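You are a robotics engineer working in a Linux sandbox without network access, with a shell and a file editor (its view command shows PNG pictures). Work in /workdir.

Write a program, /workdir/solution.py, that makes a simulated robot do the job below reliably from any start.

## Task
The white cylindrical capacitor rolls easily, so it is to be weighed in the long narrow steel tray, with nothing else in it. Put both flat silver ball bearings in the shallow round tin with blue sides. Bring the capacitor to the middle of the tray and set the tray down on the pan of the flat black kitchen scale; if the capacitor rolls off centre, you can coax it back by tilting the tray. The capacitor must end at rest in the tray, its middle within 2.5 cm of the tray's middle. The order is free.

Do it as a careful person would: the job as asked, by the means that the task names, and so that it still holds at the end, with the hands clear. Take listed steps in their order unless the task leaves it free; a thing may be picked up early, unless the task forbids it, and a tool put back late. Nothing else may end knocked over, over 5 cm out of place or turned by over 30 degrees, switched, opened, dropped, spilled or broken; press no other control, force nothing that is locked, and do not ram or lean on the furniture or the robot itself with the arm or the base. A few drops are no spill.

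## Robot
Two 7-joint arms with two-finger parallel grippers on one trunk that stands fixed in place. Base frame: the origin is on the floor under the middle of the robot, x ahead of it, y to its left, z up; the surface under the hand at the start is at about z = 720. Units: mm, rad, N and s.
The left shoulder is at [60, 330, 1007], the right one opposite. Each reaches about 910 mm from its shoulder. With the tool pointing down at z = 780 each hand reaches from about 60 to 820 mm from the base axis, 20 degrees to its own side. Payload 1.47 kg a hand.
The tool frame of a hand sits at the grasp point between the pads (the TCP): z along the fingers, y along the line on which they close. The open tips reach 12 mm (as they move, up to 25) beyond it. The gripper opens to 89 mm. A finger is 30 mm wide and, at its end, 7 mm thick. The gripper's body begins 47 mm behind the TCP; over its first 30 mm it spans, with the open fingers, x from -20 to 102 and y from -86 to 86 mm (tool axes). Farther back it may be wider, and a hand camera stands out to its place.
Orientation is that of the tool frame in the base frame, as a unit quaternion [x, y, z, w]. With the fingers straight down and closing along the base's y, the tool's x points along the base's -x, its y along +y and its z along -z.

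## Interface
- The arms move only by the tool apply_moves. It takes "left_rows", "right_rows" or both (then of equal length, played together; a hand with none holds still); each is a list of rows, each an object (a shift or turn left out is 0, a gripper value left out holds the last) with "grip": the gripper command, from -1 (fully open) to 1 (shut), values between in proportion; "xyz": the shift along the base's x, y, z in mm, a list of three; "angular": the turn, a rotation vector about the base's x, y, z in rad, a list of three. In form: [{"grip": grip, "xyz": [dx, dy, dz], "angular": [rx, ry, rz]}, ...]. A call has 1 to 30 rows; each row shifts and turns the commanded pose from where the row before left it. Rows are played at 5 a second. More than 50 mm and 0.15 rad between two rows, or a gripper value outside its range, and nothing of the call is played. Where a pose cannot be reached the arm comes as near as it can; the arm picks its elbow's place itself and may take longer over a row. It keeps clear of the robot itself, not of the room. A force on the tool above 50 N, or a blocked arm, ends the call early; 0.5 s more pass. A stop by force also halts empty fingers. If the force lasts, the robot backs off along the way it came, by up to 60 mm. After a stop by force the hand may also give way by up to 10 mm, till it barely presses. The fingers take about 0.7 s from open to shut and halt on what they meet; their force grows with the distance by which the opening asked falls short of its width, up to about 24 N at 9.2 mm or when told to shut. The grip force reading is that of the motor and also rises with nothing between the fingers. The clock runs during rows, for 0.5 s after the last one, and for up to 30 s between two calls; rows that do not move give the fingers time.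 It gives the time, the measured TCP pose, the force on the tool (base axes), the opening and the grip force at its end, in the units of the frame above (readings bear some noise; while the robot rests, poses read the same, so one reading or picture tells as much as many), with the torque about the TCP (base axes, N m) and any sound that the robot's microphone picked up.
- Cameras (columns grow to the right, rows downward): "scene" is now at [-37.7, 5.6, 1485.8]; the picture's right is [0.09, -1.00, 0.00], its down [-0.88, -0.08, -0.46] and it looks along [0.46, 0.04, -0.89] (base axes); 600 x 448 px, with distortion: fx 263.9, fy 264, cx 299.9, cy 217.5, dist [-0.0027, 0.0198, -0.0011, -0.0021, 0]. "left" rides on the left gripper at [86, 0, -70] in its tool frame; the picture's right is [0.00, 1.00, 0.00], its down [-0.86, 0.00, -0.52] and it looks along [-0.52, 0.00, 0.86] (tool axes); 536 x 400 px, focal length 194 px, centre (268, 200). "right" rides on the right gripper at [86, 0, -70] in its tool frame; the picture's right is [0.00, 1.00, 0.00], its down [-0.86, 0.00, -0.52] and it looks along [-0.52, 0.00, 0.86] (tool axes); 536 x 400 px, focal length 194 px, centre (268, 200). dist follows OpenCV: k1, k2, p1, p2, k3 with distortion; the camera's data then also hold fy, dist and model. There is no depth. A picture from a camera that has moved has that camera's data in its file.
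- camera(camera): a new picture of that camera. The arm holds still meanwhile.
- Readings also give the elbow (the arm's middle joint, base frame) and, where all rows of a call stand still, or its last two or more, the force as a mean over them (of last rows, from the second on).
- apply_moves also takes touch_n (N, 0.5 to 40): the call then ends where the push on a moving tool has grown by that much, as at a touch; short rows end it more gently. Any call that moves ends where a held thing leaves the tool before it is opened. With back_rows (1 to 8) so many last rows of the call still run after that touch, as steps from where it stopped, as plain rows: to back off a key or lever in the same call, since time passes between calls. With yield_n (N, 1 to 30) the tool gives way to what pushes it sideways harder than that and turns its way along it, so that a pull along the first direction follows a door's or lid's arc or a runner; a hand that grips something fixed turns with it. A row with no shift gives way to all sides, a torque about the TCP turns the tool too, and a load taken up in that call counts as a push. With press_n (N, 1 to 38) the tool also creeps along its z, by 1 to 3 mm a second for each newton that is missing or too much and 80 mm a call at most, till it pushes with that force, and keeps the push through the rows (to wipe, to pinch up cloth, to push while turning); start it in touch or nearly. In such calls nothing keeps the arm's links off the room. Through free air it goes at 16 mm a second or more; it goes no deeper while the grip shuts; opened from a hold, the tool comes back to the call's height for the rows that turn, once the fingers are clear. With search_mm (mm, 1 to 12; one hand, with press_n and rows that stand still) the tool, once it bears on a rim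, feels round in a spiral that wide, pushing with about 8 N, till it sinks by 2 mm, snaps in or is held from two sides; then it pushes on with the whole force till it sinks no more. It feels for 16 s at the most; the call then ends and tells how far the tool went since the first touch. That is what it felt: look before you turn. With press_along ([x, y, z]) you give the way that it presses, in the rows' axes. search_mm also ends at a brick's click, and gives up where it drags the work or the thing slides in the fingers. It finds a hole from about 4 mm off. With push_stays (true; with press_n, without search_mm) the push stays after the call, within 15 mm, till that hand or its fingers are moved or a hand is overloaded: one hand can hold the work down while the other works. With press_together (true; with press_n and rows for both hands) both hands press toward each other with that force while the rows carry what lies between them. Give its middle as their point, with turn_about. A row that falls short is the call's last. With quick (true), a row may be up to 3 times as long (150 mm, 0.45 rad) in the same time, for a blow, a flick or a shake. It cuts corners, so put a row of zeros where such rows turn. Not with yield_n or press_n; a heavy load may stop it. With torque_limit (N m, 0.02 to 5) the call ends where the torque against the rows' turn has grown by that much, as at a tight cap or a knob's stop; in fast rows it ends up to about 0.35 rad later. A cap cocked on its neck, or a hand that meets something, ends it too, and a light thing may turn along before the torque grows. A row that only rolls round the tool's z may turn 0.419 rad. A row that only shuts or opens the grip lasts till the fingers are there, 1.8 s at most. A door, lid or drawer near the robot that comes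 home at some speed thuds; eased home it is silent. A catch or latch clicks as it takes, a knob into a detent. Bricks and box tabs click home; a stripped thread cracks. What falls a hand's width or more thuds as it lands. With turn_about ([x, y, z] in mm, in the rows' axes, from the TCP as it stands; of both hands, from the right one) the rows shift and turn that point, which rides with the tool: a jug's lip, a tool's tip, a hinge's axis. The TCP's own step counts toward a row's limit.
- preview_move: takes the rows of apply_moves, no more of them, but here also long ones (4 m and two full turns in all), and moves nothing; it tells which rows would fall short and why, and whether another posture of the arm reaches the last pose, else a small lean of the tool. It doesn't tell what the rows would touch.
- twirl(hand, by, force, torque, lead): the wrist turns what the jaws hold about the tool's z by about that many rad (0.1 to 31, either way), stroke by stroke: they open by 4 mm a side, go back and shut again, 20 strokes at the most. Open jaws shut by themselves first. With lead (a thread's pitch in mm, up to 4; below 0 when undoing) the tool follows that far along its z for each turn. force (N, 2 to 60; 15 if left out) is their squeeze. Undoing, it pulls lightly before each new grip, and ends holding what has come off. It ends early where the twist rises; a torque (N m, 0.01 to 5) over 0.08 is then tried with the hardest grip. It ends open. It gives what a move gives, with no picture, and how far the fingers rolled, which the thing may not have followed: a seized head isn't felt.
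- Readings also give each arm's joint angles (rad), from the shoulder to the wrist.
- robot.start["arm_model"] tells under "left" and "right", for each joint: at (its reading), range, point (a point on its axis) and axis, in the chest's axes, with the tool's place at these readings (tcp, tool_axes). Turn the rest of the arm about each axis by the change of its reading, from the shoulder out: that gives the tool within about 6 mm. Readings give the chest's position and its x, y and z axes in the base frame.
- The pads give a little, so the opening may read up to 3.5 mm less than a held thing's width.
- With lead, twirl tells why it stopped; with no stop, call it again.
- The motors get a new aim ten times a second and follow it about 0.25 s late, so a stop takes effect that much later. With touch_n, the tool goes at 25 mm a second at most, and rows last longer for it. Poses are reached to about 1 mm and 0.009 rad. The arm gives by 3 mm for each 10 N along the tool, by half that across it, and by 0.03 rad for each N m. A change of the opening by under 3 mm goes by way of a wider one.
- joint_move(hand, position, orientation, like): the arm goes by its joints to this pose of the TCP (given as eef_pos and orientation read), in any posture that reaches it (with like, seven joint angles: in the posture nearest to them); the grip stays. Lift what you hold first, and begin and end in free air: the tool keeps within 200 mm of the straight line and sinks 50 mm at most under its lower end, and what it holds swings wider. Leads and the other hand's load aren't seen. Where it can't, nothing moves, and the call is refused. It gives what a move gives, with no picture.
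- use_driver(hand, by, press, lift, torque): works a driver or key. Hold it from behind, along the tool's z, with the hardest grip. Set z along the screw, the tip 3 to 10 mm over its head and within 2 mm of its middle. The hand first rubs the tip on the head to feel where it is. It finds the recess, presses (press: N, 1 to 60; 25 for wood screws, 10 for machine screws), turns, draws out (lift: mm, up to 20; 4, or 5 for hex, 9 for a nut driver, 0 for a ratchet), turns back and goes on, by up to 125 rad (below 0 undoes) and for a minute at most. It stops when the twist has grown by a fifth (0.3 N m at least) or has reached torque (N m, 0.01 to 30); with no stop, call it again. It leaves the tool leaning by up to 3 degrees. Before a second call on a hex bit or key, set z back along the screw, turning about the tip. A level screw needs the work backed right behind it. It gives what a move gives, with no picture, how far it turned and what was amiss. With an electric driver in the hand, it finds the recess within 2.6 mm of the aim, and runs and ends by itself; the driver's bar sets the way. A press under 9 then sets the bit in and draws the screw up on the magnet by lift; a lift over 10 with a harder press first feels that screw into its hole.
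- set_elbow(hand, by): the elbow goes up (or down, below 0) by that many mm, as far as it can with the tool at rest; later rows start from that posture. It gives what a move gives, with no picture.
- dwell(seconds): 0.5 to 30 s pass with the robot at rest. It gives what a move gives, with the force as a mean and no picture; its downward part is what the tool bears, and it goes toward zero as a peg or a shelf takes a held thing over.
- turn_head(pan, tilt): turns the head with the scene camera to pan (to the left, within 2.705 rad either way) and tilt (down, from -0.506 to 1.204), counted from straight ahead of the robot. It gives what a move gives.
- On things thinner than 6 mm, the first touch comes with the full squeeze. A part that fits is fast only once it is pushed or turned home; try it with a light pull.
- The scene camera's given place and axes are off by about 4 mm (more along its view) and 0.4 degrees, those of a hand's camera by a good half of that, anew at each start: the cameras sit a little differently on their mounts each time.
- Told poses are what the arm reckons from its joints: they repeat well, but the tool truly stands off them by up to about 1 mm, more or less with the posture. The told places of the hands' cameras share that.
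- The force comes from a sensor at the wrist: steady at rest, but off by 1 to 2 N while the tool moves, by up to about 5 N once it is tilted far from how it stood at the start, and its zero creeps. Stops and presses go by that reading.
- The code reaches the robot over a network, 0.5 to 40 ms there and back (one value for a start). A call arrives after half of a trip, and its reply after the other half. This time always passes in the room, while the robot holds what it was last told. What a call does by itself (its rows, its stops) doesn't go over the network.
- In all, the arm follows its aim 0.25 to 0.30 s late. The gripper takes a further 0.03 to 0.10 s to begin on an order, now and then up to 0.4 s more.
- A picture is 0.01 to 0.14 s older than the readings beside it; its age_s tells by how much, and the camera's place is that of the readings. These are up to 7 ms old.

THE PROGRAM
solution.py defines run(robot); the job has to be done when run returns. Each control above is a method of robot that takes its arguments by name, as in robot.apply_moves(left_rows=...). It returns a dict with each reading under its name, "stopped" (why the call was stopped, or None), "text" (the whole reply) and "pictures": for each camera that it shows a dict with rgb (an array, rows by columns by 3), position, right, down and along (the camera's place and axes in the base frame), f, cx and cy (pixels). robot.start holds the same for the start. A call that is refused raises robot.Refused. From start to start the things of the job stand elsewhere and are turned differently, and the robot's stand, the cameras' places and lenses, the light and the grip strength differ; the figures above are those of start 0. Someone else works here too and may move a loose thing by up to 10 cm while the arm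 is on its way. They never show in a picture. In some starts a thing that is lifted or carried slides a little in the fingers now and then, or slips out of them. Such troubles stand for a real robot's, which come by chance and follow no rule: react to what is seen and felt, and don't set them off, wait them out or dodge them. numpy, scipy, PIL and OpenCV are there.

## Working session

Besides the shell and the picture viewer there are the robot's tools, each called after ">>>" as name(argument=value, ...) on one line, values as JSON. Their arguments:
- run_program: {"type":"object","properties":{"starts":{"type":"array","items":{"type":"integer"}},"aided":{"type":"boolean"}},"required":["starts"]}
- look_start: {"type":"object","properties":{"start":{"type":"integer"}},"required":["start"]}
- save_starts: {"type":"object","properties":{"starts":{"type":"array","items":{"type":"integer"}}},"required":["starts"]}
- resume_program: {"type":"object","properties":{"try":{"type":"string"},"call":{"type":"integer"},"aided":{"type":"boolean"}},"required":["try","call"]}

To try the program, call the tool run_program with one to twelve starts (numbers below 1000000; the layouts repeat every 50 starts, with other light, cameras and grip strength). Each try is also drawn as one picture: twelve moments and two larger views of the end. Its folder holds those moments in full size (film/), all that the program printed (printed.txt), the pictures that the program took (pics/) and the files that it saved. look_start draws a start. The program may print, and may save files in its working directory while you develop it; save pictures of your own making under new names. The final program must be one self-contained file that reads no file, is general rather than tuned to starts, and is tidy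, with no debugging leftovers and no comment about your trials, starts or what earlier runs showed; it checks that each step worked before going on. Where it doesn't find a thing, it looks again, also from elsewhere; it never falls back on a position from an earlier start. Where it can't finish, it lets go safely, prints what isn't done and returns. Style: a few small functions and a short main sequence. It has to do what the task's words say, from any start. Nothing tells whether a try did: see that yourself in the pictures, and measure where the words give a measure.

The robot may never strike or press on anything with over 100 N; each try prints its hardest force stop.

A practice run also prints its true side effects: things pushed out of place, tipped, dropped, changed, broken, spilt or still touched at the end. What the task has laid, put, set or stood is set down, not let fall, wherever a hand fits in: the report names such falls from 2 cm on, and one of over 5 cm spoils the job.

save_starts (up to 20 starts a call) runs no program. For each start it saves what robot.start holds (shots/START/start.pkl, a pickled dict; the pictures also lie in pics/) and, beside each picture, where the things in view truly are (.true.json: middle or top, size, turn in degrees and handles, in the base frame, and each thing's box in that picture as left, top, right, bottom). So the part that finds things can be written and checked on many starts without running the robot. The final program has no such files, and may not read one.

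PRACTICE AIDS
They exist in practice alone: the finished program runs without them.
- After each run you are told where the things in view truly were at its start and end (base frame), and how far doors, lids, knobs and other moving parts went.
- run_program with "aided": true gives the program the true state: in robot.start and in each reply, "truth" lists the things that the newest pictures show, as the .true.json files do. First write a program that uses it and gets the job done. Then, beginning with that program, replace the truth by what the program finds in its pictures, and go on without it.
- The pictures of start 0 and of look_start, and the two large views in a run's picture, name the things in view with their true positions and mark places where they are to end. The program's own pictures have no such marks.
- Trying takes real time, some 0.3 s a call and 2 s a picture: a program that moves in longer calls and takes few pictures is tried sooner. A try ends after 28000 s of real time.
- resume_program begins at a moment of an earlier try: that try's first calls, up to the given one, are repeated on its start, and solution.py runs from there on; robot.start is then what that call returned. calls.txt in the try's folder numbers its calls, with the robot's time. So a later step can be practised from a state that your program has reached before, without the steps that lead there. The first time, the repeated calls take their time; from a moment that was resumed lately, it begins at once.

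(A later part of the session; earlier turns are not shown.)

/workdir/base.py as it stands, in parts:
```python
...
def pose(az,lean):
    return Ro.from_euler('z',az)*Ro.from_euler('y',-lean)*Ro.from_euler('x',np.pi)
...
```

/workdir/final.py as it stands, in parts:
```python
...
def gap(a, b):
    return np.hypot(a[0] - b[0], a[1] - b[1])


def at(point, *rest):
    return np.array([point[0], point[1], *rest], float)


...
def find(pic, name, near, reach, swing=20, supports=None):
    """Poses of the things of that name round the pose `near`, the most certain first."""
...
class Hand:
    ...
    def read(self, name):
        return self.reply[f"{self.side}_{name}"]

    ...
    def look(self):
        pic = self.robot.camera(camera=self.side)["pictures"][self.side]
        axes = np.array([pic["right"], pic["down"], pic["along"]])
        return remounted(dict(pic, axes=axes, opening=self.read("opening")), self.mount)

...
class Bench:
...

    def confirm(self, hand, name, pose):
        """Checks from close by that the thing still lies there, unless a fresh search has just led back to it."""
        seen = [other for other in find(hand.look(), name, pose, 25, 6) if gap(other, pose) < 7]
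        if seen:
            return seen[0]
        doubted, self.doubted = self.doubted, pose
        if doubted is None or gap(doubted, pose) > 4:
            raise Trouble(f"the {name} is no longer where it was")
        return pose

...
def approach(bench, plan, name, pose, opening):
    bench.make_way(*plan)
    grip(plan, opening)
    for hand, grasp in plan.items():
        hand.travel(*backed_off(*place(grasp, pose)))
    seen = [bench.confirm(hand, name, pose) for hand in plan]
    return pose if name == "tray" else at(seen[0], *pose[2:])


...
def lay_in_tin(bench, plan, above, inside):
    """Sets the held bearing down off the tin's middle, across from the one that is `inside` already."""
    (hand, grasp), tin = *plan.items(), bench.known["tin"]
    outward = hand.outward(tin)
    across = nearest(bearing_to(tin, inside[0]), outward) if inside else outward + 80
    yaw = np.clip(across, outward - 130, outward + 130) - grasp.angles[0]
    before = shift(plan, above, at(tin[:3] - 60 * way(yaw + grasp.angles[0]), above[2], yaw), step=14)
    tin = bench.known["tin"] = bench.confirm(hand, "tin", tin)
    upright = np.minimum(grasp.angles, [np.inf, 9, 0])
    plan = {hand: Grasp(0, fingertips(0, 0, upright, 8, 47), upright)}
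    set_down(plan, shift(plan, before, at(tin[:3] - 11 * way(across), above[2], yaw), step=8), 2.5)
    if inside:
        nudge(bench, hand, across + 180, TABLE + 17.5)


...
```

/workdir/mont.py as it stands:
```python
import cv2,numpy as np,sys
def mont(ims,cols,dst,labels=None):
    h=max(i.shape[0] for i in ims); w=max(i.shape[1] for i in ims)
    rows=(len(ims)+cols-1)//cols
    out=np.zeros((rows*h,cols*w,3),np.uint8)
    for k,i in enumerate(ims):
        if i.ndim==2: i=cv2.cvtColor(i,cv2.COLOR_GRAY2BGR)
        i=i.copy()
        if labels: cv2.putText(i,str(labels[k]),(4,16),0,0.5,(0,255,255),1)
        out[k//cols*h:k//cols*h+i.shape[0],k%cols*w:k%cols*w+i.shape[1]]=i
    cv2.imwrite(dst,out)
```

>>> run_program(starts=[1,5,22], aided=true)

```text
start 1: the program ran to its end; ended at 369 s after 228 calls; force stops 0; side effects: none; picture: runs/014_start1/film.png
truly, at the start (base frame, mm): ball bearing middle [770.0, 50.0, 727.0], turned 90.0 degrees; shallow liner tin middle [669.0, 105.0, 731.0], turned -86.0 degrees; ball bearing middle [770.0, -10.0, 727.0], turned 90.0 degrees; new fan capacitor middle [761.0, 171.0, 734.0], turned 90.0 degrees; steel iron tray top [770.0, 70.0, 722.0], turned 90.0 degrees; steel iron tray middle [770.0, 70.0, 727.0], turned 90.0 degrees; kitchen scale pan top [752.0, -220.0, 738.0], turned 90.0 degrees; steel varnish cup middle [585.0, -180.0, 751.0], turned 90.0 degrees; open varnish tin middle [585.0, -290.0, 763.0], turned 90.0 degrees; fan rotor middle [370.0, 219.0, 743.0], turned 90.0 degrees; wiping rag middle [584.0, -27.0, 723.0], its own corners [[645.0, -90.0, 723.0], [634.0, 38.0, 723.0], [526.0, 35.0, 724.0], [537.0, -93.0, 723.0]], 100% lying open; insulation film square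 middle [557.0, 328.0, 720.0], its own corners [[572.0, 322.0, 720.0], [564.0, 343.0, 720.0], [542.0, 335.0, 720.0], [550.0, 313.0, 720.0]], 100% lying open; fibre slot wedge middle [558.0, 189.0, 721.0], turned 104.0 degrees; kitchen scale middle [770.0, -220.0, 729.0], turned 90.0 degrees; fibre slot wedge middle [577.0, 185.0, 721.0], turned 96.0 degrees; motor shell middle [370.0, -160.0, 734.0], turned 90.0 degrees
truly, at the end (base frame, mm): ball bearing middle [654.0, 88.0, 729.0], turned 162.0 degrees; shallow liner tin middle [666.0, 102.0, 731.0], turned -85.0 degrees; ball bearing middle [677.0, 116.0, 729.0], turned -4.0 degrees; new fan capacitor middle [758.0, -219.0, 753.0], turned 100.0 degrees; steel iron tray top [753.0, -218.0, 740.0], turned 101.0 degrees; steel iron tray middle [753.0, -218.0, 745.0], turned 101.0 degrees; kitchen scale pan top [752.0, -220.0, 738.0], turned 90.0 degrees; paint brush middle [370.0, -400.0, 728.0], turned -180.0 degrees; open varnish tin middle [585.0, -290.0, 763.0], turned 90.0 degrees; insulation film square middle [557.0, 364.0, 720.0], its own corners [[573.0, 363.0, 720.0], [559.0, 381.0, 720.0], [540.0, 366.0, 720.0], [554.0, 348.0, 720.0]], 100% lying open; insulation film square middle [557.0, 400.0, 720.0], its own corners [[573.0, 403.0, 720.0], [554.0, 417.0, 720.0], [541.0, 397.0, 720.0], [559.0, 384.0, 720.0]], 100% lying open; insulation film square middle [557.0, 328.0, 720.0], its own corners [[572.0, 322.0, 720.0], [564.0, 343.0, 720.0], [542.0, 335.0, 720.0], [550.0, 313.0, 720.0]], 100% lying open; insulation film square middle [595.0, 392.0, 720.0], its own corners [[608.0, 382.0, 720.0], [606.0, 405.0, 720.0], [582.0, 403.0, 720.0], [584.0, 380.0, 720.0]], 100% lying open; insulation film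 square middle [595.0, 356.0, 720.0], its own corners [[604.0, 342.0, 720.0], [609.0, 365.0, 720.0], [586.0, 370.0, 720.0], [581.0, 348.0, 720.0]], 100% lying open; insulation film square middle [595.0, 320.0, 720.0], its own corners [[600.0, 304.0, 720.0], [611.0, 324.0, 720.0], [590.0, 336.0, 720.0], [579.0, 316.0, 720.0]], 100% lying open; fan rotor middle [370.0, 219.0, 743.0], turned 90.0 degrees
truly, parts that move: kitchen scale tare button slides from 0 (shut) to 2 (open) mm: -0 at the start, -0 to -0 on the way, -0 at the end
tray_on_scale: the tray is no longer where it was
Done.

start 5: the program ran to its end; ended at 396 s after 222 calls; force stops 0; side effects: none; picture: runs/014_start5/film.png
truly, at the start (base frame, mm): ball bearing middle [805.0, 68.0, 727.0], turned 147.0 degrees; shallow liner tin middle [557.0, 104.0, 731.0], turned -136.0 degrees; ball bearing middle [855.0, 35.0, 727.0], turned 147.0 degrees; new fan capacitor middle [698.0, 126.0, 734.0], turned 147.0 degrees; steel iron tray top [788.0, 78.0, 722.0], turned 147.0 degrees; steel iron tray middle [788.0, 78.0, 727.0], turned 147.0 degrees; kitchen scale pan top [702.0, -220.0, 738.0], turned 90.0 degrees; steel varnish cup middle [535.0, -180.0, 751.0], turned 90.0 degrees; open varnish tin middle [535.0, -290.0, 763.0], turned 90.0 degrees; kitchen scale middle [720.0, -220.0, 729.0], turned 90.0 degrees; wiping rag middle [534.0, -27.0, 723.0], its own corners [[595.0, -90.0, 723.0], [584.0, 38.0, 723.0], [476.0, 35.0, 724.0], [487.0, -93.0, 723.0]], 100% lying open; kitchen scale tare button middle [806.0, -165.0, 739.0], slid to -0.0 (shut 0.0, open 2.0); fan rotor middle [320.0, 219.0, 743.0], turned 90.0 degrees; fibre slot wedge middle [508.0, 189.0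, 721.0], turned 104.0 degrees; fibre slot wedge middle [527.0, 185.0, 721.0], turned 96.0 degrees; fibre slot wedge middle [546.0, 189.0, 721.0], turned 88.0 degrees
truly, at the end (base frame, mm): ball bearing middle [550.0, 86.0, 729.0], turned -140.0 degrees; shallow liner tin middle [558.0, 103.0, 731.0], turned -135.0 degrees; ball bearing middle [566.0, 119.0, 729.0], turned -34.0 degrees; new fan capacitor middle [702.0, -221.0, 753.0], turned 99.0 degrees; steel iron tray top [702.0, -218.0, 740.0], turned 99.0 degrees; steel iron tray middle [702.0, -218.0, 745.0], turned 99.0 degrees; kitchen scale pan top [702.0, -220.0, 738.0], turned 90.0 degrees; open varnish tin middle [535.0, -290.0, 763.0], turned 90.0 degrees; insulation film square middle [507.0, 364.0, 720.0], its own corners [[523.0, 363.0, 720.0], [509.0, 381.0, 720.0], [490.0, 366.0, 720.0], [504.0, 348.0, 720.0]], 100% lying open; insulation film square middle [507.0, 400.0, 720.0], its own corners [[523.0, 403.0, 720.0], [504.0, 417.0, 720.0], [491.0, 397.0, 720.0], [509.0, 384.0, 720.0]], 100% lying open; insulation film square middle [507.0, 328.0, 720.0], its own corners [[522.0, 322.0, 720.0], [514.0, 343.0, 720.0], [492.0, 335.0, 720.0], [500.0, 313.0, 720.0]], 100% lying open; insulation film square middle [545.0, 392.0, 720.0], its own corners [[558.0, 382.0, 720.0], [556.0, 405.0, 720.0], [532.0, 403.0, 720.0], [534.0, 380.0, 720.0]], 100% lying open; insulation film square middle [545.0, 356.0, 720.0], its own corners [[554.0, 342.0, 720.0], [559.0, 365.0, 720.0], [536.0, 370.0, 720.0], [531.0, 348.0, 720.0]], 100% lying open; insulation film square middle [545.0, 320.0, 720.0], its own corners [[550.0, 304.0, 720.0], [561.0, 324.0, 720.0], [540.0, 336.0, 720.0], [529.0, 316.0, 720.0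]], 100% lying open; paint brush middle [320.0, -400.0, 728.0], turned -180.0 degrees; steel varnish cup middle [535.0, -180.0, 751.0], turned 90.0 degrees
truly, parts that move: kitchen scale tare button slides from 0 (shut) to 2 (open) mm: -0 at the start, -0 to -0 on the way, -0 at the end; vice jaw slides from 0 (shut) to 80 (open) mm: 0 at the start, 0 to 0 on the way, 0 at the end
Done.

start 22: the program ran to its end; ended at 407 s after 237 calls; force stops 0; side effects: none; picture: runs/014_start22/film.png
truly, at the start (base frame, mm): ball bearing middle [770.0, -29.0, 727.0], turned 91.0 degrees; shallow liner tin middle [655.0, 28.0, 731.0], turned 166.0 degrees; ball bearing middle [772.0, -89.0, 727.0], turned 91.0 degrees; new fan capacitor middle [759.0, 92.0, 734.0], turned 91.0 degrees; steel iron tray top [770.0, -9.0, 722.0], turned 91.0 degrees; steel iron tray middle [770.0, -9.0, 727.0], turned 91.0 degrees; kitchen scale pan top [702.0, -270.0, 738.0], turned 90.0 degrees; steel varnish cup middle [535.0, -230.0, 751.0], turned 90.0 degrees; open varnish tin middle [535.0, -340.0, 763.0], turned 90.0 degrees; motor shell middle [320.0, -210.0, 734.0], turned 90.0 degrees; fan rotor middle [320.0, 169.0, 743.0], turned 90.0 degrees; fibre slot wedge middle [508.0, 139.0, 721.0], turned 104.0 degrees; fibre slot wedge middle [527.0, 135.0, 721.0], turned 96.0 degrees; rewound round stator middle [320.0, -70.0, 738.0], turned 90.0 degrees; wiping rag middle [534.0, -77.0, 723.0], its own corners [[595.0, -140.0, 723.0], [584.0, -12.0, 723.0], [476.0, -15.0, 724.0], [487.0, -143.0, 723.0]], 100% lying open; fibre slot wedge middle [546.0, 139.0, 721.0], turned 88.0 degrees
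truly, at the end (base frame, mm): ball bearing middle [663.0, 9.0, 729.0], turned 167.0 degrees; shallow liner tin middle [656.0, 26.0, 731.0], turned 166.0 degrees; ball bearing middle [650.0, 44.0, 729.0], turned 7.0 degrees; new fan capacitor middle [701.0, -267.0, 752.0], turned 100.0 degrees; steel iron tray top [701.0, -267.0, 740.0], turned 100.0 degrees; steel iron tray middle [701.0, -267.0, 745.0], turned 100.0 degrees; kitchen scale pan top [702.0, -270.0, 738.0], turned 90.0 degrees; open varnish tin middle [535.0, -340.0, 763.0], turned 90.0 degrees; insulation film square middle [507.0, 350.0, 720.0], its own corners [[523.0, 353.0, 720.0], [504.0, 367.0, 720.0], [491.0, 347.0, 720.0], [509.0, 334.0, 720.0]], 100% lying open; insulation film square middle [507.0, 314.0, 720.0], its own corners [[523.0, 313.0, 720.0], [509.0, 331.0, 720.0], [490.0, 316.0, 720.0], [505.0, 298.0, 720.0]], 100% lying open; insulation film square middle [545.0, 342.0, 720.0], its own corners [[558.0, 332.0, 720.0], [556.0, 355.0, 720.0], [532.0, 353.0, 720.0], [534.0, 330.0, 720.0]], 100% lying open; insulation film square middle [507.0, 278.0, 720.0], its own corners [[522.0, 272.0, 720.0], [514.0, 293.0, 720.0], [492.0, 285.0, 720.0], [500.0, 263.0, 720.0]], 100% lying open; insulation film square middle [545.0, 306.0, 720.0], its own corners [[554.0, 292.0, 720.0], [559.0, 315.0, 720.0], [536.0, 320.0, 720.0], [531.0, 298.0, 720.0]], 100% lying open; steel varnish cup middle [535.0, -230.0, 751.0], turned 90.0 degrees; paint brush middle [320.0, -450.0, 728.0], turned -180.0 degrees; insulation film square middle [545.0, 270.0, 720.0], its own corners [[550.0, 254.0, 720.0], [561.0, 274.0, 720.0], [540.0, 286.0, 720.0], [529.0, 266.0, 720.0]], 100% lying open
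truly, parts that move: kitchen scale tare button slides from 0 (shut) to 2 (open) mm: -0 at the start, -0 to -0 on the way, -0 at the end; boost knob turns from 0 (shut) to 160 (open) degrees: 0 at the start, 0 to 0 on the way, 0 at the end
Done.
```

```bash
cd /workdir && cat runs/014_start1/log.txt; cat runs/014_start5/log.txt
```

```text
survey t=0
      true 0 {'bearing': '[770,50,727,0,0] [770,-10,727,0,0]', 'tin': '[669,105,731,0,0]', 'capacitor': '[761,171,734,90,0]', 'tray': '[770,70,727,90,0]', 'scale': '[752,-220,738,0,0]'}
    search bearing #0+1 [771,53,720,0] err 3.2
  mount right [ 1.73 -1.67 -2.97 -0.27 -0.11  0.05]
  mount left [ 0.03  0.05  1.98 -0.04  0.58  0.33]
    search tray #9+1 [769.5,71.5,720,89.5] err 1.6
    search tray #10+1 [770,71.5,720,89.5] err 1.5
    search tin #11+3 [666,103,720,0] err 3.6
    search tin #14+1 [668,106,720,0] err 1.4
    search scale #15+2 [751,-214.5,720,-0.5] err 5.6
    search scale #17+1 [751.5,-215.5,720,0.8] err 4.5
bearings_in_tin t=88
    search tin #18+1 [667.5,105,720,0] err 1.5
    search tray #19+1 [770,70,720,89.5] err 0.0
    search bearing #20+1 [768.5,51.5,720,89.5] err 2.1
    confirm bearing #21 [770,51,720,0] err 1.0
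  seize left [6,-2,7] [-15,15,-0] cost 15 dz -2.7 w 34.8 f 28.1
      true 22 {'bearing': '[637,53,759,0,0] [770,-10,727,0,0]', 'capacitor': '[758,171,734,90,0]'}
    confirm tin #22 [668.5,105.5,720,0] err 0.7
  release left [665.6,102.1,729] w 34.3 fz 0.4
bearings_in_tin t=124
      true 23 {'bearing': '[661,96,729,0,0] [770,-10,727,0,0]'}
    search tin #23+1 [666,104.5,720,0] err 2.1
  nudge left -127 728.5
bearings_in_tin t=139
      true 24 {'bearing': '[654,88,729,0,0] [770,-10,727,0,0]', 'tin': '[666,102,731,0,0]'}
    search tin #24+1 [664.5,101,720,0] err 1.8
    search tray #25+1 [770.5,70.5,720,89.5] err 0.7
    search bearing #26+1 [769,-9,720,89.5] err 1.4
    confirm bearing #27 [770.5,-8,720,0] err 2.1
  seize left [5,-3,8] [-30,21,-0] cost 21 dz -1.3 w 34.3 f 27.5
      true 28 {'bearing': '[654,88,729,0,0] [701,148,759,0,0]'}
    confirm tin #28 [666,103,720,0] err 1.0
  release left [669.2,106.6,742.5] w 34.3 fz 0.2
  nudge left 52 737.5
bearings_in_tin t=184
      true 29 {'bearing': '[654,88,729,0,0] [677,116,729,0,0]'}
    search tin #29+1 [664.5,103,720,0] err 1.8
tray_on_scale t=187
    search scale #30+1 [751.5,-216,720,0.8] err 4.0
    search tray #31+1 [770,71,720,89.5] err 1.0
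capacitor_in_middle t=200
    search tray #32+1 [769,70,720,89.5] err 1.0
    search capacitor #33+1 [759.5,172,720,90] err 1.8
    confirm capacitor #34 [760.9,173.9,720,87.4] err 4.1
  seize left [-2,0,9] [-90,6,9] cost 28 dz -1.1 w 24.8 f 28.4
  release left [768.7,68.1,727.4] w 24.8 fz 0.7
tray_on_scale t=230
      true 35 {'capacitor': '[767,68,734,89,0]'}
    search scale #35+1 [751.5,-216.5,720,0.8] err 3.5
    search tray #36+1 [769.5,69.5,720,89.5] err 0.7
capacitor_in_middle t=246
    search tray #37+1 [770,70.5,720,89.5] err 0.5
    search capacitor #38+1 [769,68,720,90] err 2.0
    search capacitor #39+1 [769,68,720,90] err 2.0
  TROUBLE tray_on_scale Trouble('the tray is no longer where it was')
let_go t=263
tray_on_scale t=263
    search scale #41+1 [752,-217,720,0.8] err 3.0
    search tray #42+1 [770,70.5,720,89.5] err 0.5
capacitor_in_middle t=280
    search tray #43+1 [769.5,70.5,720,89.5] err 0.7
    search capacitor #44+1 [768.5,67.5,720,90] err 1.6
    search capacitor #45+1 [768.5,68,720,90] err 1.5
    confirm tray #46 UNSEEN
    confirm tray #47 [770,71,720,90] err 1.0
  seize left [105,44,8] [-90,21,0] cost 25 dz 0.3 w 1.9 f 25.0; right [-129,-4,7] [-1,15,0] cost 16 dz -0.5 w 1.9 f 23.9
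  release left [689.9,-122.6,746.3] w 1.9 fz 0.4; right [779.6,-343.2,744.7] w 1.9 fz -1.4
tray_on_scale t=325
      true 48 {'capacitor': '[758,-219,753,100,0]', 'tray': '[753,-218,745,101,0]'}
    search scale #48+1 [751,-217,720,-0.5] err 3.2
    search tray #49+1 [753,-216.5,738,101.2] err 1.5
capacitor_in_middle t=336
    search tray #50+1 [753,-216,738,101.2] err 2.0
    search capacitor #51+1 [760.4,-219.3,738,99.5] err 2.4
    search capacitor #52+1 [760.9,-218.7,738,98.5] err 2.9
bearings_in_tin t=344
    search tin #53+1 [663.5,102.5,720,0] err 2.5
tray_on_scale t=350
    search scale #54+1 [752,-217.5,720,-0.5] err 2.5
    search tray #55+1 [753,-216.5,738,101.2] err 1.5
capacitor_in_middle t=357
    search tray #56+1 [753,-216,738,101.2] err 2.0
    search capacitor #57+1 [760.5,-218.8,738,100.1] err 2.5
    search capacitor #58+1 [760.8,-219.1,738,99] err 2.8
cpu 33 pictures 59
survey t=0
      true 0 {'bearing': '[805,68,727,0,0] [855,35,727,0,0]', 'tin': '[557,104,731,0,0]', 'capacitor': '[698,126,734,147,0]', 'tray': '[788,78,727,147,0]', 'scale': '[702,-220,738,0,0]'}
    search bearing #0+1 [809,67.5,720,0] err 4.0
  mount right [-1.19  0.21 -6.17 -0.03 -0.14  0.03]
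  mount left [ 2.15  2.11 -0.83 -0.26  0.17 -0.01]
    search tray #9+1 [790.5,74,720,-33] err 4.7
    search tray #10+1 [783.5,79,720,-33] err 4.6
    search tin #11+1 [557,104,720,0] err 0.0
    search tin #12+1 [556.5,103,720,0] err 1.1
    search scale #13+2 [701.5,-218.5,720,-0.5] err 1.6
    search scale #15+1 [701.5,-219,720,-0.5] err 1.1
bearings_in_tin t=84
    search tin #16+1 [556.5,103,720,0] err 1.1
    search tray #17+1 [787.5,76.5,720,147] err 1.6
    search bearing #18+1 [804,66,720,147] err 2.2
    confirm bearing #19 [804.5,66,720,0] err 2.1
  seize left [6,-2,8] [-15,21,-0] cost 21 dz -0.5 w 34.8 f 21.0
      true 20 {'bearing': '[523,53,759,0,0] [855,35,727,0,0]', 'capacitor': '[697,123,734,147,0]'}
    confirm tin #20 [557.5,102.5,720,0] err 1.6
  release left [555.3,99,731.4] w 34.8 fz -0.3
bearings_in_tin t=124
      true 21 {'bearing': '[554,94,729,0,0] [855,35,727,0,0]'}
    search tin #21+1 [558,102,720,0] err 1.0
  nudge left -119 728.5
bearings_in_tin t=140
      true 22 {'bearing': '[549,86,729,0,0] [855,35,727,0,0]'}
    search tin #22+1 [556.5,101,720,0] err 1.8
    search tray #23+1 [787.5,76.5,720,147] err 1.6
    search bearing #24+1 [854.5,32.5,720,147] err 2.5
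slide_tray t=152
    search tray #25+1 [787.5,76.5,720,147] err 1.6
    confirm tray #26 [786.5,76.5,720,147] err 2.1
  seize left [49,44,4] [-33,3,-0] cost 90 dz 1.2 w 2.0 f 18.3
  release left [637.7,120.3,724.2] w 2.0 fz 3.2
bearings_in_tin t=178
      true 27 {'bearing': '[549,86,729,0,0] [683,-7,727,0,0]', 'capacitor': '[668,174,735,90,0]', 'tray': '[682,73,727,90,0]'}
    search tin #27+1 [557.5,101,720,0] err 1.1
    search tray #28+1 [682,72,720,89.5] err 1.0
    search bearing #29+1 [682,-8.5,720,89.5] err 1.8
    confirm bearing #30 [683,-7.5,720,0] err 0.5
  seize right [6,3,3] [30,-0,-0] cost 0 dz -1.7 w 34.8 f 20.7
      true 31 {'bearing': '[549,86,729,0,0] [557,161,759,0,0]'}
    confirm tin #31 [558,101.5,720,0] err 0.5
  release right [563.5,104.6,734.5] w 34.8 fz 1.1
  nudge right 61 737.5
bearings_in_tin t=234
      true 32 {'bearing': '[550,86,729,0,0] [566,119,729,0,0]'}
    search tin #32+1 [558,101,720,0] err 2.0
tray_on_scale t=243
    search scale #33+1 [701,-218.5,720,-0.5] err 1.8
    search tray #34+1 [682,72,720,90] err 1.0
capacitor_in_middle t=256
    search tray #35+1 [682,72,720,89.5] err 1.0
    search capacitor #36+1 [669,174,720,90] err 1.0
    confirm capacitor #37 [669,176,720,90] err 2.2
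  seize left [0,0,3] [-90,0,0] cost 4 dz 0.3 w 24.8 f 21.4
  release left [682.4,72.1,723.4] w 24.8 fz 0.6
tray_on_scale t=288
      true 38 {'capacitor': '[680,70,734,89,0]'}
    search scale #38+1 [701,-218.5,720,-0.5] err 1.8
    search tray #39+1 [683,72.5,720,89.5] err 1.1
capacitor_in_middle t=303
    search tray #40+1 [682.5,72.5,720,89.5] err 0.7
    search capacitor #41+1 [682,69,720,90] err 2.2
    search capacitor #42+1 [681.5,69,720,90] err 1.8
    confirm tray #43 [681.5,73,720,89.5] err 0.5
    confirm tray #44 [683.5,72.5,720,90] err 1.6
  seize left [107,44,5] [-91,9,0] cost 13 dz 1.0 w 2.0 f 17.9; right [-129,0,3] [-0,-0,-0] cost 1 dz 0.4 w 2.0 f 17.5
  release left [640.8,-120.1,744.8] w 2.0 fz -1.7; right [721.7,-345.8,741.3] w 2.0 fz -0.6
tray_on_scale t=352
      true 45 {'capacitor': '[702,-221,753,99,0]', 'tray': '[702,-218,745,99,0]'}
    search scale #45+1 [702,-219.5,720,-0.5] err 0.5
    search tray #46+1 [702,-218.5,738,99.5] err 0.5
capacitor_in_middle t=363
    search tray #47+1 [702,-219,738,99.5] err 1.0
    search capacitor #48+1 [704.4,-221.6,738,97.1] err 2.5
    search capacitor #49+1 [704.4,-222,738,98.4] err 2.6
bearings_in_tin t=371
    search tin #50+1 [558,101.5,720,0] err 1.5
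tray_on_scale t=377
    search scale #51+1 [701,-219.5,720,-0.5] err 1.1
    search tray #52+1 [702,-218.5,738,99.5] err 0.5
capacitor_in_middle t=384
    search tray #53+1 [702,-218.5,738,99.5] err 0.5
    search capacitor #54+1 [704.1,-222,738,97.6] err 2.4
    search capacitor #55+1 [704.6,-221.7,738,97.6] err 2.7
cpu 33 pictures 56
```

View /workdir/runs/014_start1/film.png

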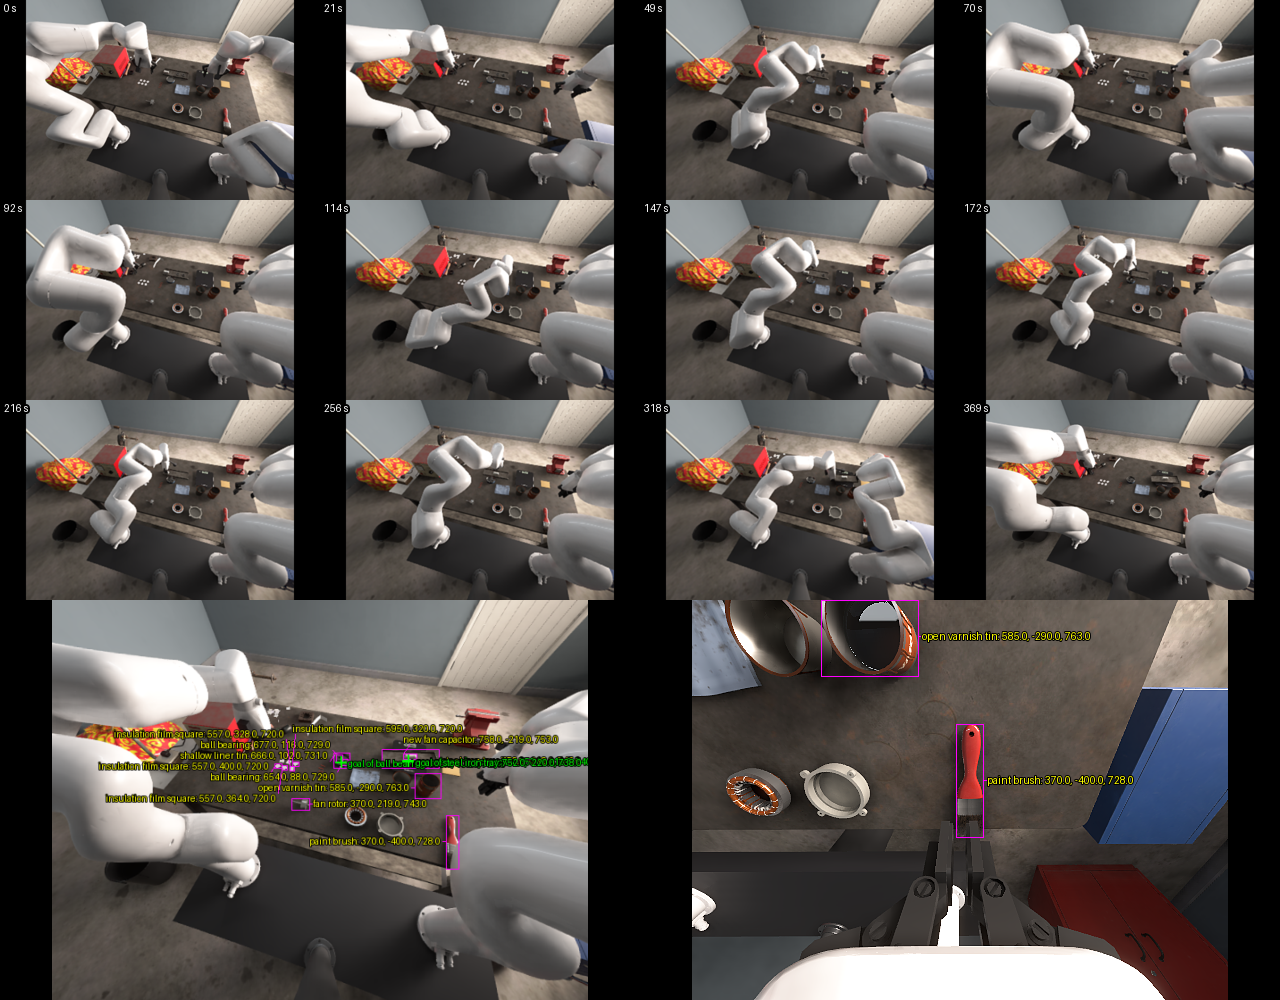

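```bash
cd /workdir && cat sh.py; python3 sh.py runs/014_start1 40,46,47,34; grep -v "search\|true" runs/014_start22/log.txt
```

```text
import pickle,sys,glob,cv2
from mont import *
d=sorted(glob.glob('runs/*'))[-1] if len(sys.argv)<2 or sys.argv[1]=='-' else sys.argv[1]
S=pickle.load(open(d+'/shots.pkl','rb'))
if len(sys.argv)>2: S=eval('S['+sys.argv[2]+']') if ':' in sys.argv[2] else [S[int(i)] for i in sys.argv[2].split(',')]
mont([s['rgb'][:350,:536,::-1] for s in S],3,'v/a.png',[s['tag'] for s in S])
survey t=0
  mount right [-1.96 -0.01 -1.05 -0.23 -0.03 -0.08]
  mount left [-1.13  0.73 -2.28 -0.13  0.06 -0.22]
bearings_in_tin t=94
    confirm bearing #22 [770,-27,720,0] err 2.0
  seize right [5,3,8] [30,18,-0] cost 18 dz -0.1 w 34.8 f 21.0
    confirm tin #23 [655,28.5,720,0] err 0.5
  release right [656.8,24.5,729.1] w 34.8 fz 0.7
bearings_in_tin t=139
  nudge left -69 728.5
bearings_in_tin t=161
    confirm bearing #28 [771.5,-87.5,720,0] err 1.6
  seize right [6,2,6] [15,12,0] cost 12 dz -0.4 w 34.5 f 21.1
    confirm tin #29 [655.5,27,720,0] err 1.1
  release right [654.7,30.8,739.8] w 34.5 fz 0.5
  nudge right 110 737.5
bearings_in_tin t=216
tray_on_scale t=225
capacitor_in_middle t=239
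    confirm capacitor #35 [761.5,92.5,720,90] err 5.5
  seize left [-5,1,13] [-90,18,12] cost 46 dz -2.9 w 25.2 f 20.9
  release left [771.6,-13.8,729.7] w 25.2 fz 1.1
tray_on_scale t=270
capacitor_in_middle t=285
    confirm tray #41 [776.5,-9.5,720,90] err 2.5
    confirm tray #42 [773.5,-7,720,90.5] err 2.1
  seize left [105,44,8] [-90,18,0] cost 22 dz 0.0 w 2.0 f 17.6; right [-129,-3,5] [-0,9,-0] cost 10 dz 1.3 w 2.0 f 18.0
  release left [639.4,-170.6,745.9] w 2.0 fz -2.2; right [729.3,-391.4,744] w 2.0 fz 0.2
tray_on_scale t=333
capacitor_in_middle t=343
    confirm capacitor #47 [718.7,-261,738,101.3] err 4.1
  seize right [0,0,3] [-81,-0,0] cost 4 dz 0.3 w 24.1 f 20.6
  release right [700.8,-264.5,741.5] w 24.1 fz 0.2
capacitor_in_middle t=371
bearings_in_tin t=382
tray_on_scale t=388
capacitor_in_middle t=396
cpu 31 pictures 57
```

View /workdir/v/a.png

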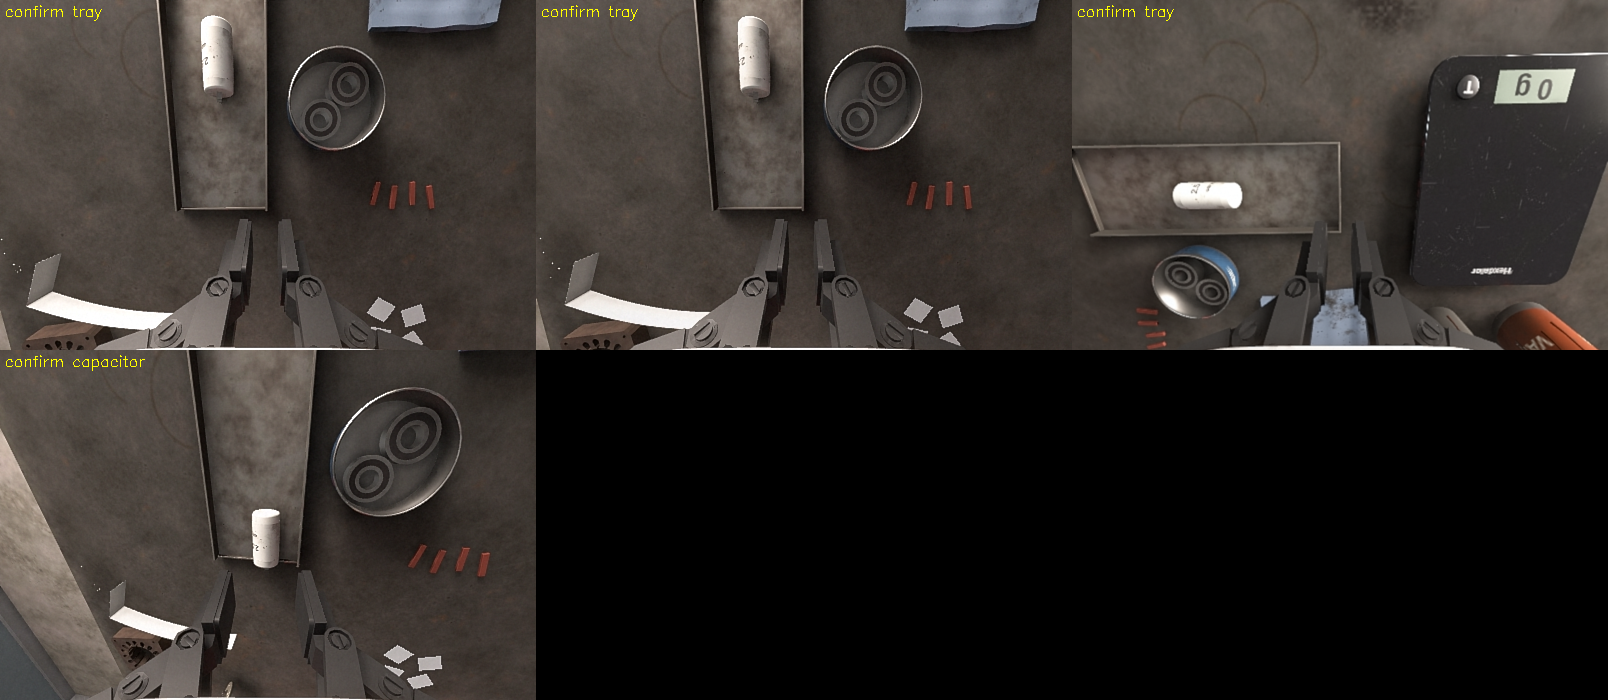

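```bash
cd /workdir && python3 - <<'E'
s=open('final.py').read()
s=s.replace('''    def confirm(self, hand, name, pose):
        """Checks from close by that the thing still lies there, unless a fresh search has just led back to it."""
        seen = [other for other in find(hand.look(), name, pose, 25, 6) if gap(other, pose) < 7]
''','''    def confirm(self, hands, name, pose):
        """Checks from close by that the thing still lies there, unless a fresh search has just led back to it."""
        seen = [other for hand in hands for other in find(hand.look(), name, pose, 25, 6) if gap(other, pose) < 7]
''')
s=s.replace('''    seen = [bench.confirm(hand, name, pose) for hand in plan]
    return pose if name == "tray" else at(seen[0], *pose[2:])
''','''    seen = bench.confirm(plan, name, pose)
    return pose if name == "tray" else at(seen, *pose[2:])
''')
s=s.replace('bench.confirm(hand, "tin", tin)','bench.confirm(plan, "tin", tin)')
open('final.py','w').write(s)
E
cat final.py dbg.py > solution.py; grep -A12 "t=285" runs/014_start22/log.txt; grep true runs/014_start22/log.txt
```

```text
capacitor_in_middle t=285
    search tray #38+1 [776.5,-9.5,720,90] err 2.5
    search capacitor #39+1 [775.4,-13,720,91.9] err 5.5
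    search capacitor #40+1 [775,-13,720,90] err 5.1
    confirm tray #41 [776.5,-9.5,720,90] err 2.5
    confirm tray #42 [773.5,-7,720,90.5] err 2.1
  seize left [105,44,8] [-90,18,0] cost 22 dz 0.0 w 2.0 f 17.6; right [-129,-3,5] [-0,9,-0] cost 10 dz 1.3 w 2.0 f 18.0
  release left [639.4,-170.6,745.9] w 2.0 fz -2.2; right [729.3,-391.4,744] w 2.0 fz 0.2
tray_on_scale t=333
      true 43 {'capacitor': '[718,-265,753,103,0]', 'tray': '[701,-267,745,100,0]'}
    search scale #43+1 [702,-268,720,0.8] err 2.0
    search tray #44+1 [701,-265,738,100.8] err 2.0
capacitor_in_middle t=343
      true 0 {'bearing': '[770,-29,727,0,0] [772,-89,727,0,0]', 'tin': '[655,28,731,0,0]', 'capacitor': '[759,92,734,91,0]', 'tray': '[770,-9,727,91,0]', 'scale': '[702,-270,738,0,0]'}
      true 23 {'bearing': '[680,-30,758,0,0] [772,-89,727,0,0]', 'capacitor': '[756,92,734,91,0]'}
      true 24 {'bearing': '[660,17,729,0,0] [772,-89,727,0,0]'}
      true 25 {'bearing': '[663,8,729,0,0] [772,-89,727,0,0]'}
      true 29 {'bearing': '[663,8,729,0,0] [638,81,759,0,0]'}
      true 30 {'bearing': '[663,9,729,0,0] [650,44,729,0,0]'}
      true 36 {'capacitor': '[770,-12,734,92,0]', 'tray': '[774,-9,727,90,0]'}
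      true 43 {'capacitor': '[718,-265,753,103,0]', 'tray': '[701,-267,745,100,0]'}
      true 48 {'capacitor': '[701,-267,752,100,0]'}
```

>>> run_program(starts=[50,52,53,54,56,58,63,66,69,76], aided=true)

```text
start 50: the program ran to its end; ended at 1909 s after 1206 calls; force stops 0; side effects: none; picture: runs/015_start50/film.png
truly, at the start (base frame, mm): ball bearing middle [736.0, 115.0, 727.0], turned 93.0 degrees; shallow liner tin middle [449.0, 164.0, 731.0], turned 82.0 degrees; ball bearing middle [739.0, 55.0, 727.0], turned 93.0 degrees; new fan capacitor middle [721.0, 236.0, 734.0], turned 93.0 degrees; steel iron tray top [735.0, 135.0, 722.0], turned 93.0 degrees; steel iron tray middle [735.0, 135.0, 727.0], turned 93.0 degrees; kitchen scale pan top [702.0, -170.0, 738.0], turned 90.0 degrees; steel varnish cup middle [535.0, -130.0, 751.0], turned 90.0 degrees; fibre slot wedge middle [508.0, 239.0, 721.0], turned 104.0 degrees; open varnish tin middle [535.0, -240.0, 763.0], turned 90.0 degrees; fan rotor middle [320.0, 269.0, 743.0], turned 90.0 degrees; fibre slot wedge middle [546.0, 239.0, 721.0], turned 88.0 degrees; motor shell middle [320.0, -110.0, 734.0], turned 90.0 degrees; insulation film square middle [507.0, 378.0, 720.0], its own corners [[522.0, 372.0, 720.0], [514.0, 393.0, 720.0], [492.0, 385.0, 720.0], [500.0, 363.0, 720.0]], 100% lying open; insulation film square middle [545.0, 370.0, 720.0], its own corners [[550.0, 354.0, 720.0], [561.0, 374.0, 720.0], [540.0, 386.0, 720.0], [529.0, 366.0, 720.0]], 100% lying open; insulation film square middle [507.0, 414.0, 720.0], its own corners [[523.0, 413.0, 720.0], [509.0, 431.0, 720.0], [490.0, 416.0, 720.0], [504.0, 398.0, 720.0]], 100% lying open
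truly, at the end (base frame, mm): ball bearing middle [736.0, 115.0, 727.0], turned 93.0 degrees; shallow liner tin middle [449.0, 164.0, 731.0], turned 82.0 degrees; ball bearing middle [739.0, 55.0, 727.0], turned 93.0 degrees; new fan capacitor middle [721.0, 236.0, 734.0], turned 93.0 degrees; steel iron tray top [735.0, 135.0, 722.0], turned 93.0 degrees; steel iron tray middle [735.0, 135.0, 727.0], turned 93.0 degrees; insulation film square middle [507.0, 378.0, 720.0], its own corners [[522.0, 372.0, 720.0], [514.0, 393.0, 720.0], [492.0, 385.0, 720.0], [500.0, 363.0, 720.0]], 100% lying open; insulation film square middle [507.0, 414.0, 720.0], its own corners [[523.0, 413.0, 720.0], [509.0, 431.0, 720.0], [490.0, 416.0, 720.0], [504.0, 398.0, 720.0]], 100% lying open; insulation film square middle [507.0, 450.0, 720.0], its own corners [[523.0, 453.0, 720.0], [504.0, 467.0, 720.0], [491.0, 447.0, 720.0], [509.0, 434.0, 720.0]], 100% lying open; insulation film square middle [545.0, 370.0, 720.0], its own corners [[550.0, 354.0, 720.0], [561.0, 374.0, 720.0], [540.0, 386.0, 720.0], [529.0, 366.0, 720.0]], 100% lying open; insulation film square middle [545.0, 406.0, 720.0], its own corners [[554.0, 392.0, 720.0], [559.0, 415.0, 720.0], [536.0, 420.0, 720.0], [531.0, 398.0, 720.0]], 100% lying open; open varnish tin middle [535.0, -240.0, 763.0], turned 90.0 degrees; insulation film square middle [545.0, 442.0, 720.0], its own corners [[558.0, 432.0, 720.0], [556.0, 455.0, 720.0], [532.0, 453.0, 720.0], [534.0, 430.0, 720.0]], 100% lying open; paint brush middle [320.0, -350.0, 728.0], turned -180.0 degrees; fan rotor middle [320.0, 269.0, 743.0], turned 90.0 degrees; fibre slot wedge middle [508.0, 239.0, 721.0], turned 104.0 degrees
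truly, parts that move: kitchen scale tare button slides from 0 (shut) to 2 (open) mm: -0 at the start, -0 to -0 on the way, -0 at the end
survey: the tin is nowhere to be seen
survey: the tin is nowhere to be seen
survey: the tin is nowhere to be seen
survey: the tin is nowhere to be seen
survey: the tin is nowhere to be seen
survey: the tin is nowhere to be seen
survey: the tin is nowhere to be seen
survey: the tin is nowhere to be seen
survey: the tin is nowhere to be seen
survey: the tin is nowhere to be seen
survey: the tin is nowhere to be seen
survey: the tin is nowhere to be seen
survey: the tin is nowhere to be seen
survey: the tin is nowhere to be seen
survey: the tin is nowhere to be seen
survey: the tin is nowhere to be seen
survey: the tin is nowhere to be seen
survey: the tin is nowhere to be seen
survey: the tin is nowhere to be seen
survey: the tin is nowhere to be seen
survey: the tin is nowhere to be seen
survey: the tin is nowhere to be seen
survey: the tin is nowhere to be seen
survey: the tin is nowhere to be seen
Not done or not checked: survey, bearings_in_tin, tray_on_scale, capacitor_in_middle

start 52: the program ran to its end; ended at 401 s after 239 calls; force stops 0; side effects: none; picture: runs/015_start52/film.png
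truly, at the start (base frame, mm): ball bearing middle [674.0, 26.0, 727.0], turned 83.0 degrees; shallow liner tin middle [446.0, 88.0, 731.0], turned -27.0 degrees; ball bearing middle [666.0, -33.0, 727.0], turned 83.0 degrees; new fan capacitor middle [680.0, 148.0, 734.0], turned 83.0 degrees; steel iron tray top [676.0, 46.0, 722.0], turned 83.0 degrees; steel iron tray middle [676.0, 46.0, 727.0], turned 83.0 degrees; kitchen scale pan top [702.0, -270.0, 738.0], turned 90.0 degrees; steel varnish cup middle [535.0, -230.0, 751.0], turned 90.0 degrees; insulation film square middle [507.0, 278.0, 720.0], its own corners [[522.0, 272.0, 720.0], [514.0, 293.0, 720.0], [492.0, 285.0, 720.0], [500.0, 263.0, 720.0]], 100% lying open; rewound round stator middle [320.0, -70.0, 738.0], turned 90.0 degrees; wiping rag middle [534.0, -77.0, 723.0], its own corners [[595.0, -140.0, 723.0], [584.0, -12.0, 723.0], [476.0, -15.0, 724.0], [487.0, -143.0, 723.0]], 100% lying open; insulation film square middle [507.0, 314.0, 720.0], its own corners [[523.0, 313.0, 720.0], [509.0, 331.0, 720.0], [490.0, 316.0, 720.0], [505.0, 298.0, 720.0]], 100% lying open; motor shell middle [320.0, -210.0, 734.0], turned 90.0 degrees; insulation film square middle [545.0, 270.0, 720.0], its own corners [[550.0, 254.0, 720.0], [561.0, 274.0, 720.0], [540.0, 286.0, 720.0], [529.0, 266.0, 720.0]], 100% lying open; fan rotor middle [320.0, 169.0, 743.0], turned 90.0 degrees; insulation film square middle [545.0, 306.0, 720.0], its own corners [[554.0, 292.0, 720.0], [559.0, 315.0, 720.0], [536.0, 320.0, 720.0], [531.0, 298.0, 720.0]], 100% lying open
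truly, at the end (base frame, mm): ball bearing middle [436.0, 70.0, 729.0], turned 158.0 degrees; shallow liner tin middle [446.0, 85.0, 731.0], turned -28.0 degrees; ball bearing middle [456.0, 101.0, 729.0], turned -29.0 degrees; new fan capacitor middle [703.0, -269.0, 752.0], turned 99.0 degrees; steel iron tray top [702.0, -267.0, 740.0], turned 99.0 degrees; steel iron tray middle [702.0, -267.0, 745.0], turned 99.0 degrees; kitchen scale pan top [702.0, -270.0, 738.0], turned 90.0 degrees; open varnish tin middle [535.0, -340.0, 763.0], turned 90.0 degrees; insulation film square middle [507.0, 350.0, 720.0], its own corners [[523.0, 353.0, 720.0], [504.0, 367.0, 720.0], [491.0, 347.0, 720.0], [509.0, 334.0, 720.0]], 100% lying open; insulation film square middle [507.0, 314.0, 720.0], its own corners [[523.0, 313.0, 720.0], [509.0, 331.0, 720.0], [490.0, 316.0, 720.0], [505.0, 298.0, 720.0]], 100% lying open; insulation film square middle [545.0, 342.0, 720.0], its own corners [[558.0, 332.0, 720.0], [556.0, 355.0, 720.0], [532.0, 353.0, 720.0], [534.0, 330.0, 720.0]], 100% lying open; insulation film square middle [507.0, 278.0, 720.0], its own corners [[522.0, 272.0, 720.0], [514.0, 293.0, 720.0], [492.0, 285.0, 720.0], [500.0, 263.0, 720.0]], 100% lying open; insulation film square middle [545.0, 306.0, 720.0], its own corners [[554.0, 292.0, 720.0], [559.0, 315.0, 720.0], [536.0, 320.0, 720.0], [531.0, 298.0, 720.0]], 100% lying open; steel varnish cup middle [535.0, -230.0, 751.0], turned 90.0 degrees; paint brush middle [320.0, -450.0, 728.0], turned -180.0 degrees; insulation film square middle [545.0, 270.0, 720.0], its own corners [[550.0, 254.0, 720.0], [561.0, 274.0, 720.0], [540.0, 286.0, 720.0], [529.0, 266.0, 720.0]], 100% lying open
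truly, parts that move: boost knob turns from 0 (shut) to 160 (open) degrees: 0 at the start, 0 to 0 on the way, 0 at the end; kitchen scale tare button slides from 0 (shut) to 2 (open) mm: -0 at the start, -0 to -0 on the way, -0 at the end; vice jaw slides from 0 (shut) to 80 (open) mm: 0 at the start, 0 to 0 on the way, 0 at the end
Done.

start 53: the program ran to its end; ended at 554 s after 388 calls; force stops 0; side effects: none; picture: runs/015_start53/film.png
truly, at the start (base frame, mm): ball bearing middle [802.0, 69.0, 727.0], turned 93.0 degrees; shallow liner tin middle [630.0, 112.0, 731.0], turned 160.0 degrees; ball bearing middle [805.0, 9.0, 727.0], turned 93.0 degrees; new fan capacitor middle [788.0, 190.0, 734.0], turned 93.0 degrees; steel iron tray top [801.0, 89.0, 722.0], turned 93.0 degrees; steel iron tray middle [801.0, 89.0, 727.0], turned 93.0 degrees; kitchen scale pan top [752.0, -220.0, 738.0], turned 90.0 degrees; motor shell middle [370.0, -160.0, 734.0], turned 90.0 degrees; fan rotor middle [370.0, 219.0, 743.0], turned 90.0 degrees; steel varnish cup middle [585.0, -180.0, 751.0], turned 90.0 degrees; insulation film square middle [557.0, 328.0, 720.0], its own corners [[572.0, 322.0, 720.0], [564.0, 343.0, 720.0], [542.0, 335.0, 720.0], [550.0, 313.0, 720.0]], 100% lying open; insulation film square middle [557.0, 364.0, 720.0], its own corners [[573.0, 363.0, 720.0], [559.0, 381.0, 720.0], [540.0, 366.0, 720.0], [554.0, 348.0, 720.0]], 100% lying open; open varnish tin middle [585.0, -290.0, 763.0], turned 90.0 degrees; insulation film square middle [595.0, 320.0, 720.0], its own corners [[600.0, 304.0, 720.0], [611.0, 324.0, 720.0], [590.0, 336.0, 720.0], [579.0, 316.0, 720.0]], 100% lying open; rewound round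 stator middle [370.0, -20.0, 738.0], turned 90.0 degrees; fibre slot wedge middle [558.0, 189.0, 721.0], turned 104.0 degrees
truly, at the end (base frame, mm): ball bearing middle [622.0, 92.0, 729.0], turned 166.0 degrees; shallow liner tin middle [630.0, 109.0, 731.0], turned 160.0 degrees; ball bearing middle [805.0, 9.0, 727.0], turned 93.0 degrees; new fan capacitor middle [788.0, 190.0, 735.0], turned 93.0 degrees; steel iron tray top [801.0, 89.0, 722.0], turned 93.0 degrees; steel iron tray middle [801.0, 89.0, 727.0], turned 93.0 degrees; kitchen scale pan top [752.0, -220.0, 738.0], turned 90.0 degrees; paint brush middle [370.0, -400.0, 728.0], turned -180.0 degrees; open varnish tin middle [585.0, -290.0, 763.0], turned 90.0 degrees; insulation film square middle [557.0, 364.0, 720.0], its own corners [[573.0, 363.0, 720.0], [559.0, 381.0, 720.0], [540.0, 366.0, 720.0], [554.0, 348.0, 720.0]], 100% lying open; insulation film square middle [557.0, 400.0, 720.0], its own corners [[573.0, 403.0, 720.0], [554.0, 417.0, 720.0], [541.0, 397.0, 720.0], [559.0, 384.0, 720.0]], 100% lying open; insulation film square middle [557.0, 328.0, 720.0], its own corners [[572.0, 322.0, 720.0], [564.0, 343.0, 720.0], [542.0, 335.0, 720.0], [550.0, 313.0, 720.0]], 100% lying open; insulation film square middle [595.0, 392.0, 720.0], its own corners [[608.0, 382.0, 720.0], [606.0, 405.0, 720.0], [582.0, 403.0, 720.0], [584.0, 380.0, 720.0]], 100% lying open; insulation film square middle [595.0, 356.0, 720.0], its own corners [[604.0, 342.0, 720.0], [609.0, 365.0, 720.0], [586.0, 370.0, 720.0], [581.0, 348.0, 720.0]], 100% lying open; insulation film square middle [595.0, 320.0, 720.0], its own corners [[600.0, 304.0, 720.0], [611.0, 324.0, 720.0], [590.0, 336.0, 720.0], [579.0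, 316.0, 720.0]], 100% lying open; fan rotor middle [370.0, 219.0, 743.0], turned 90.0 degrees
truly, parts that move: kitchen scale tare button slides from 0 (shut) to 2 (open) mm: -0 at the start, -0 to -0 on the way, -0 at the end
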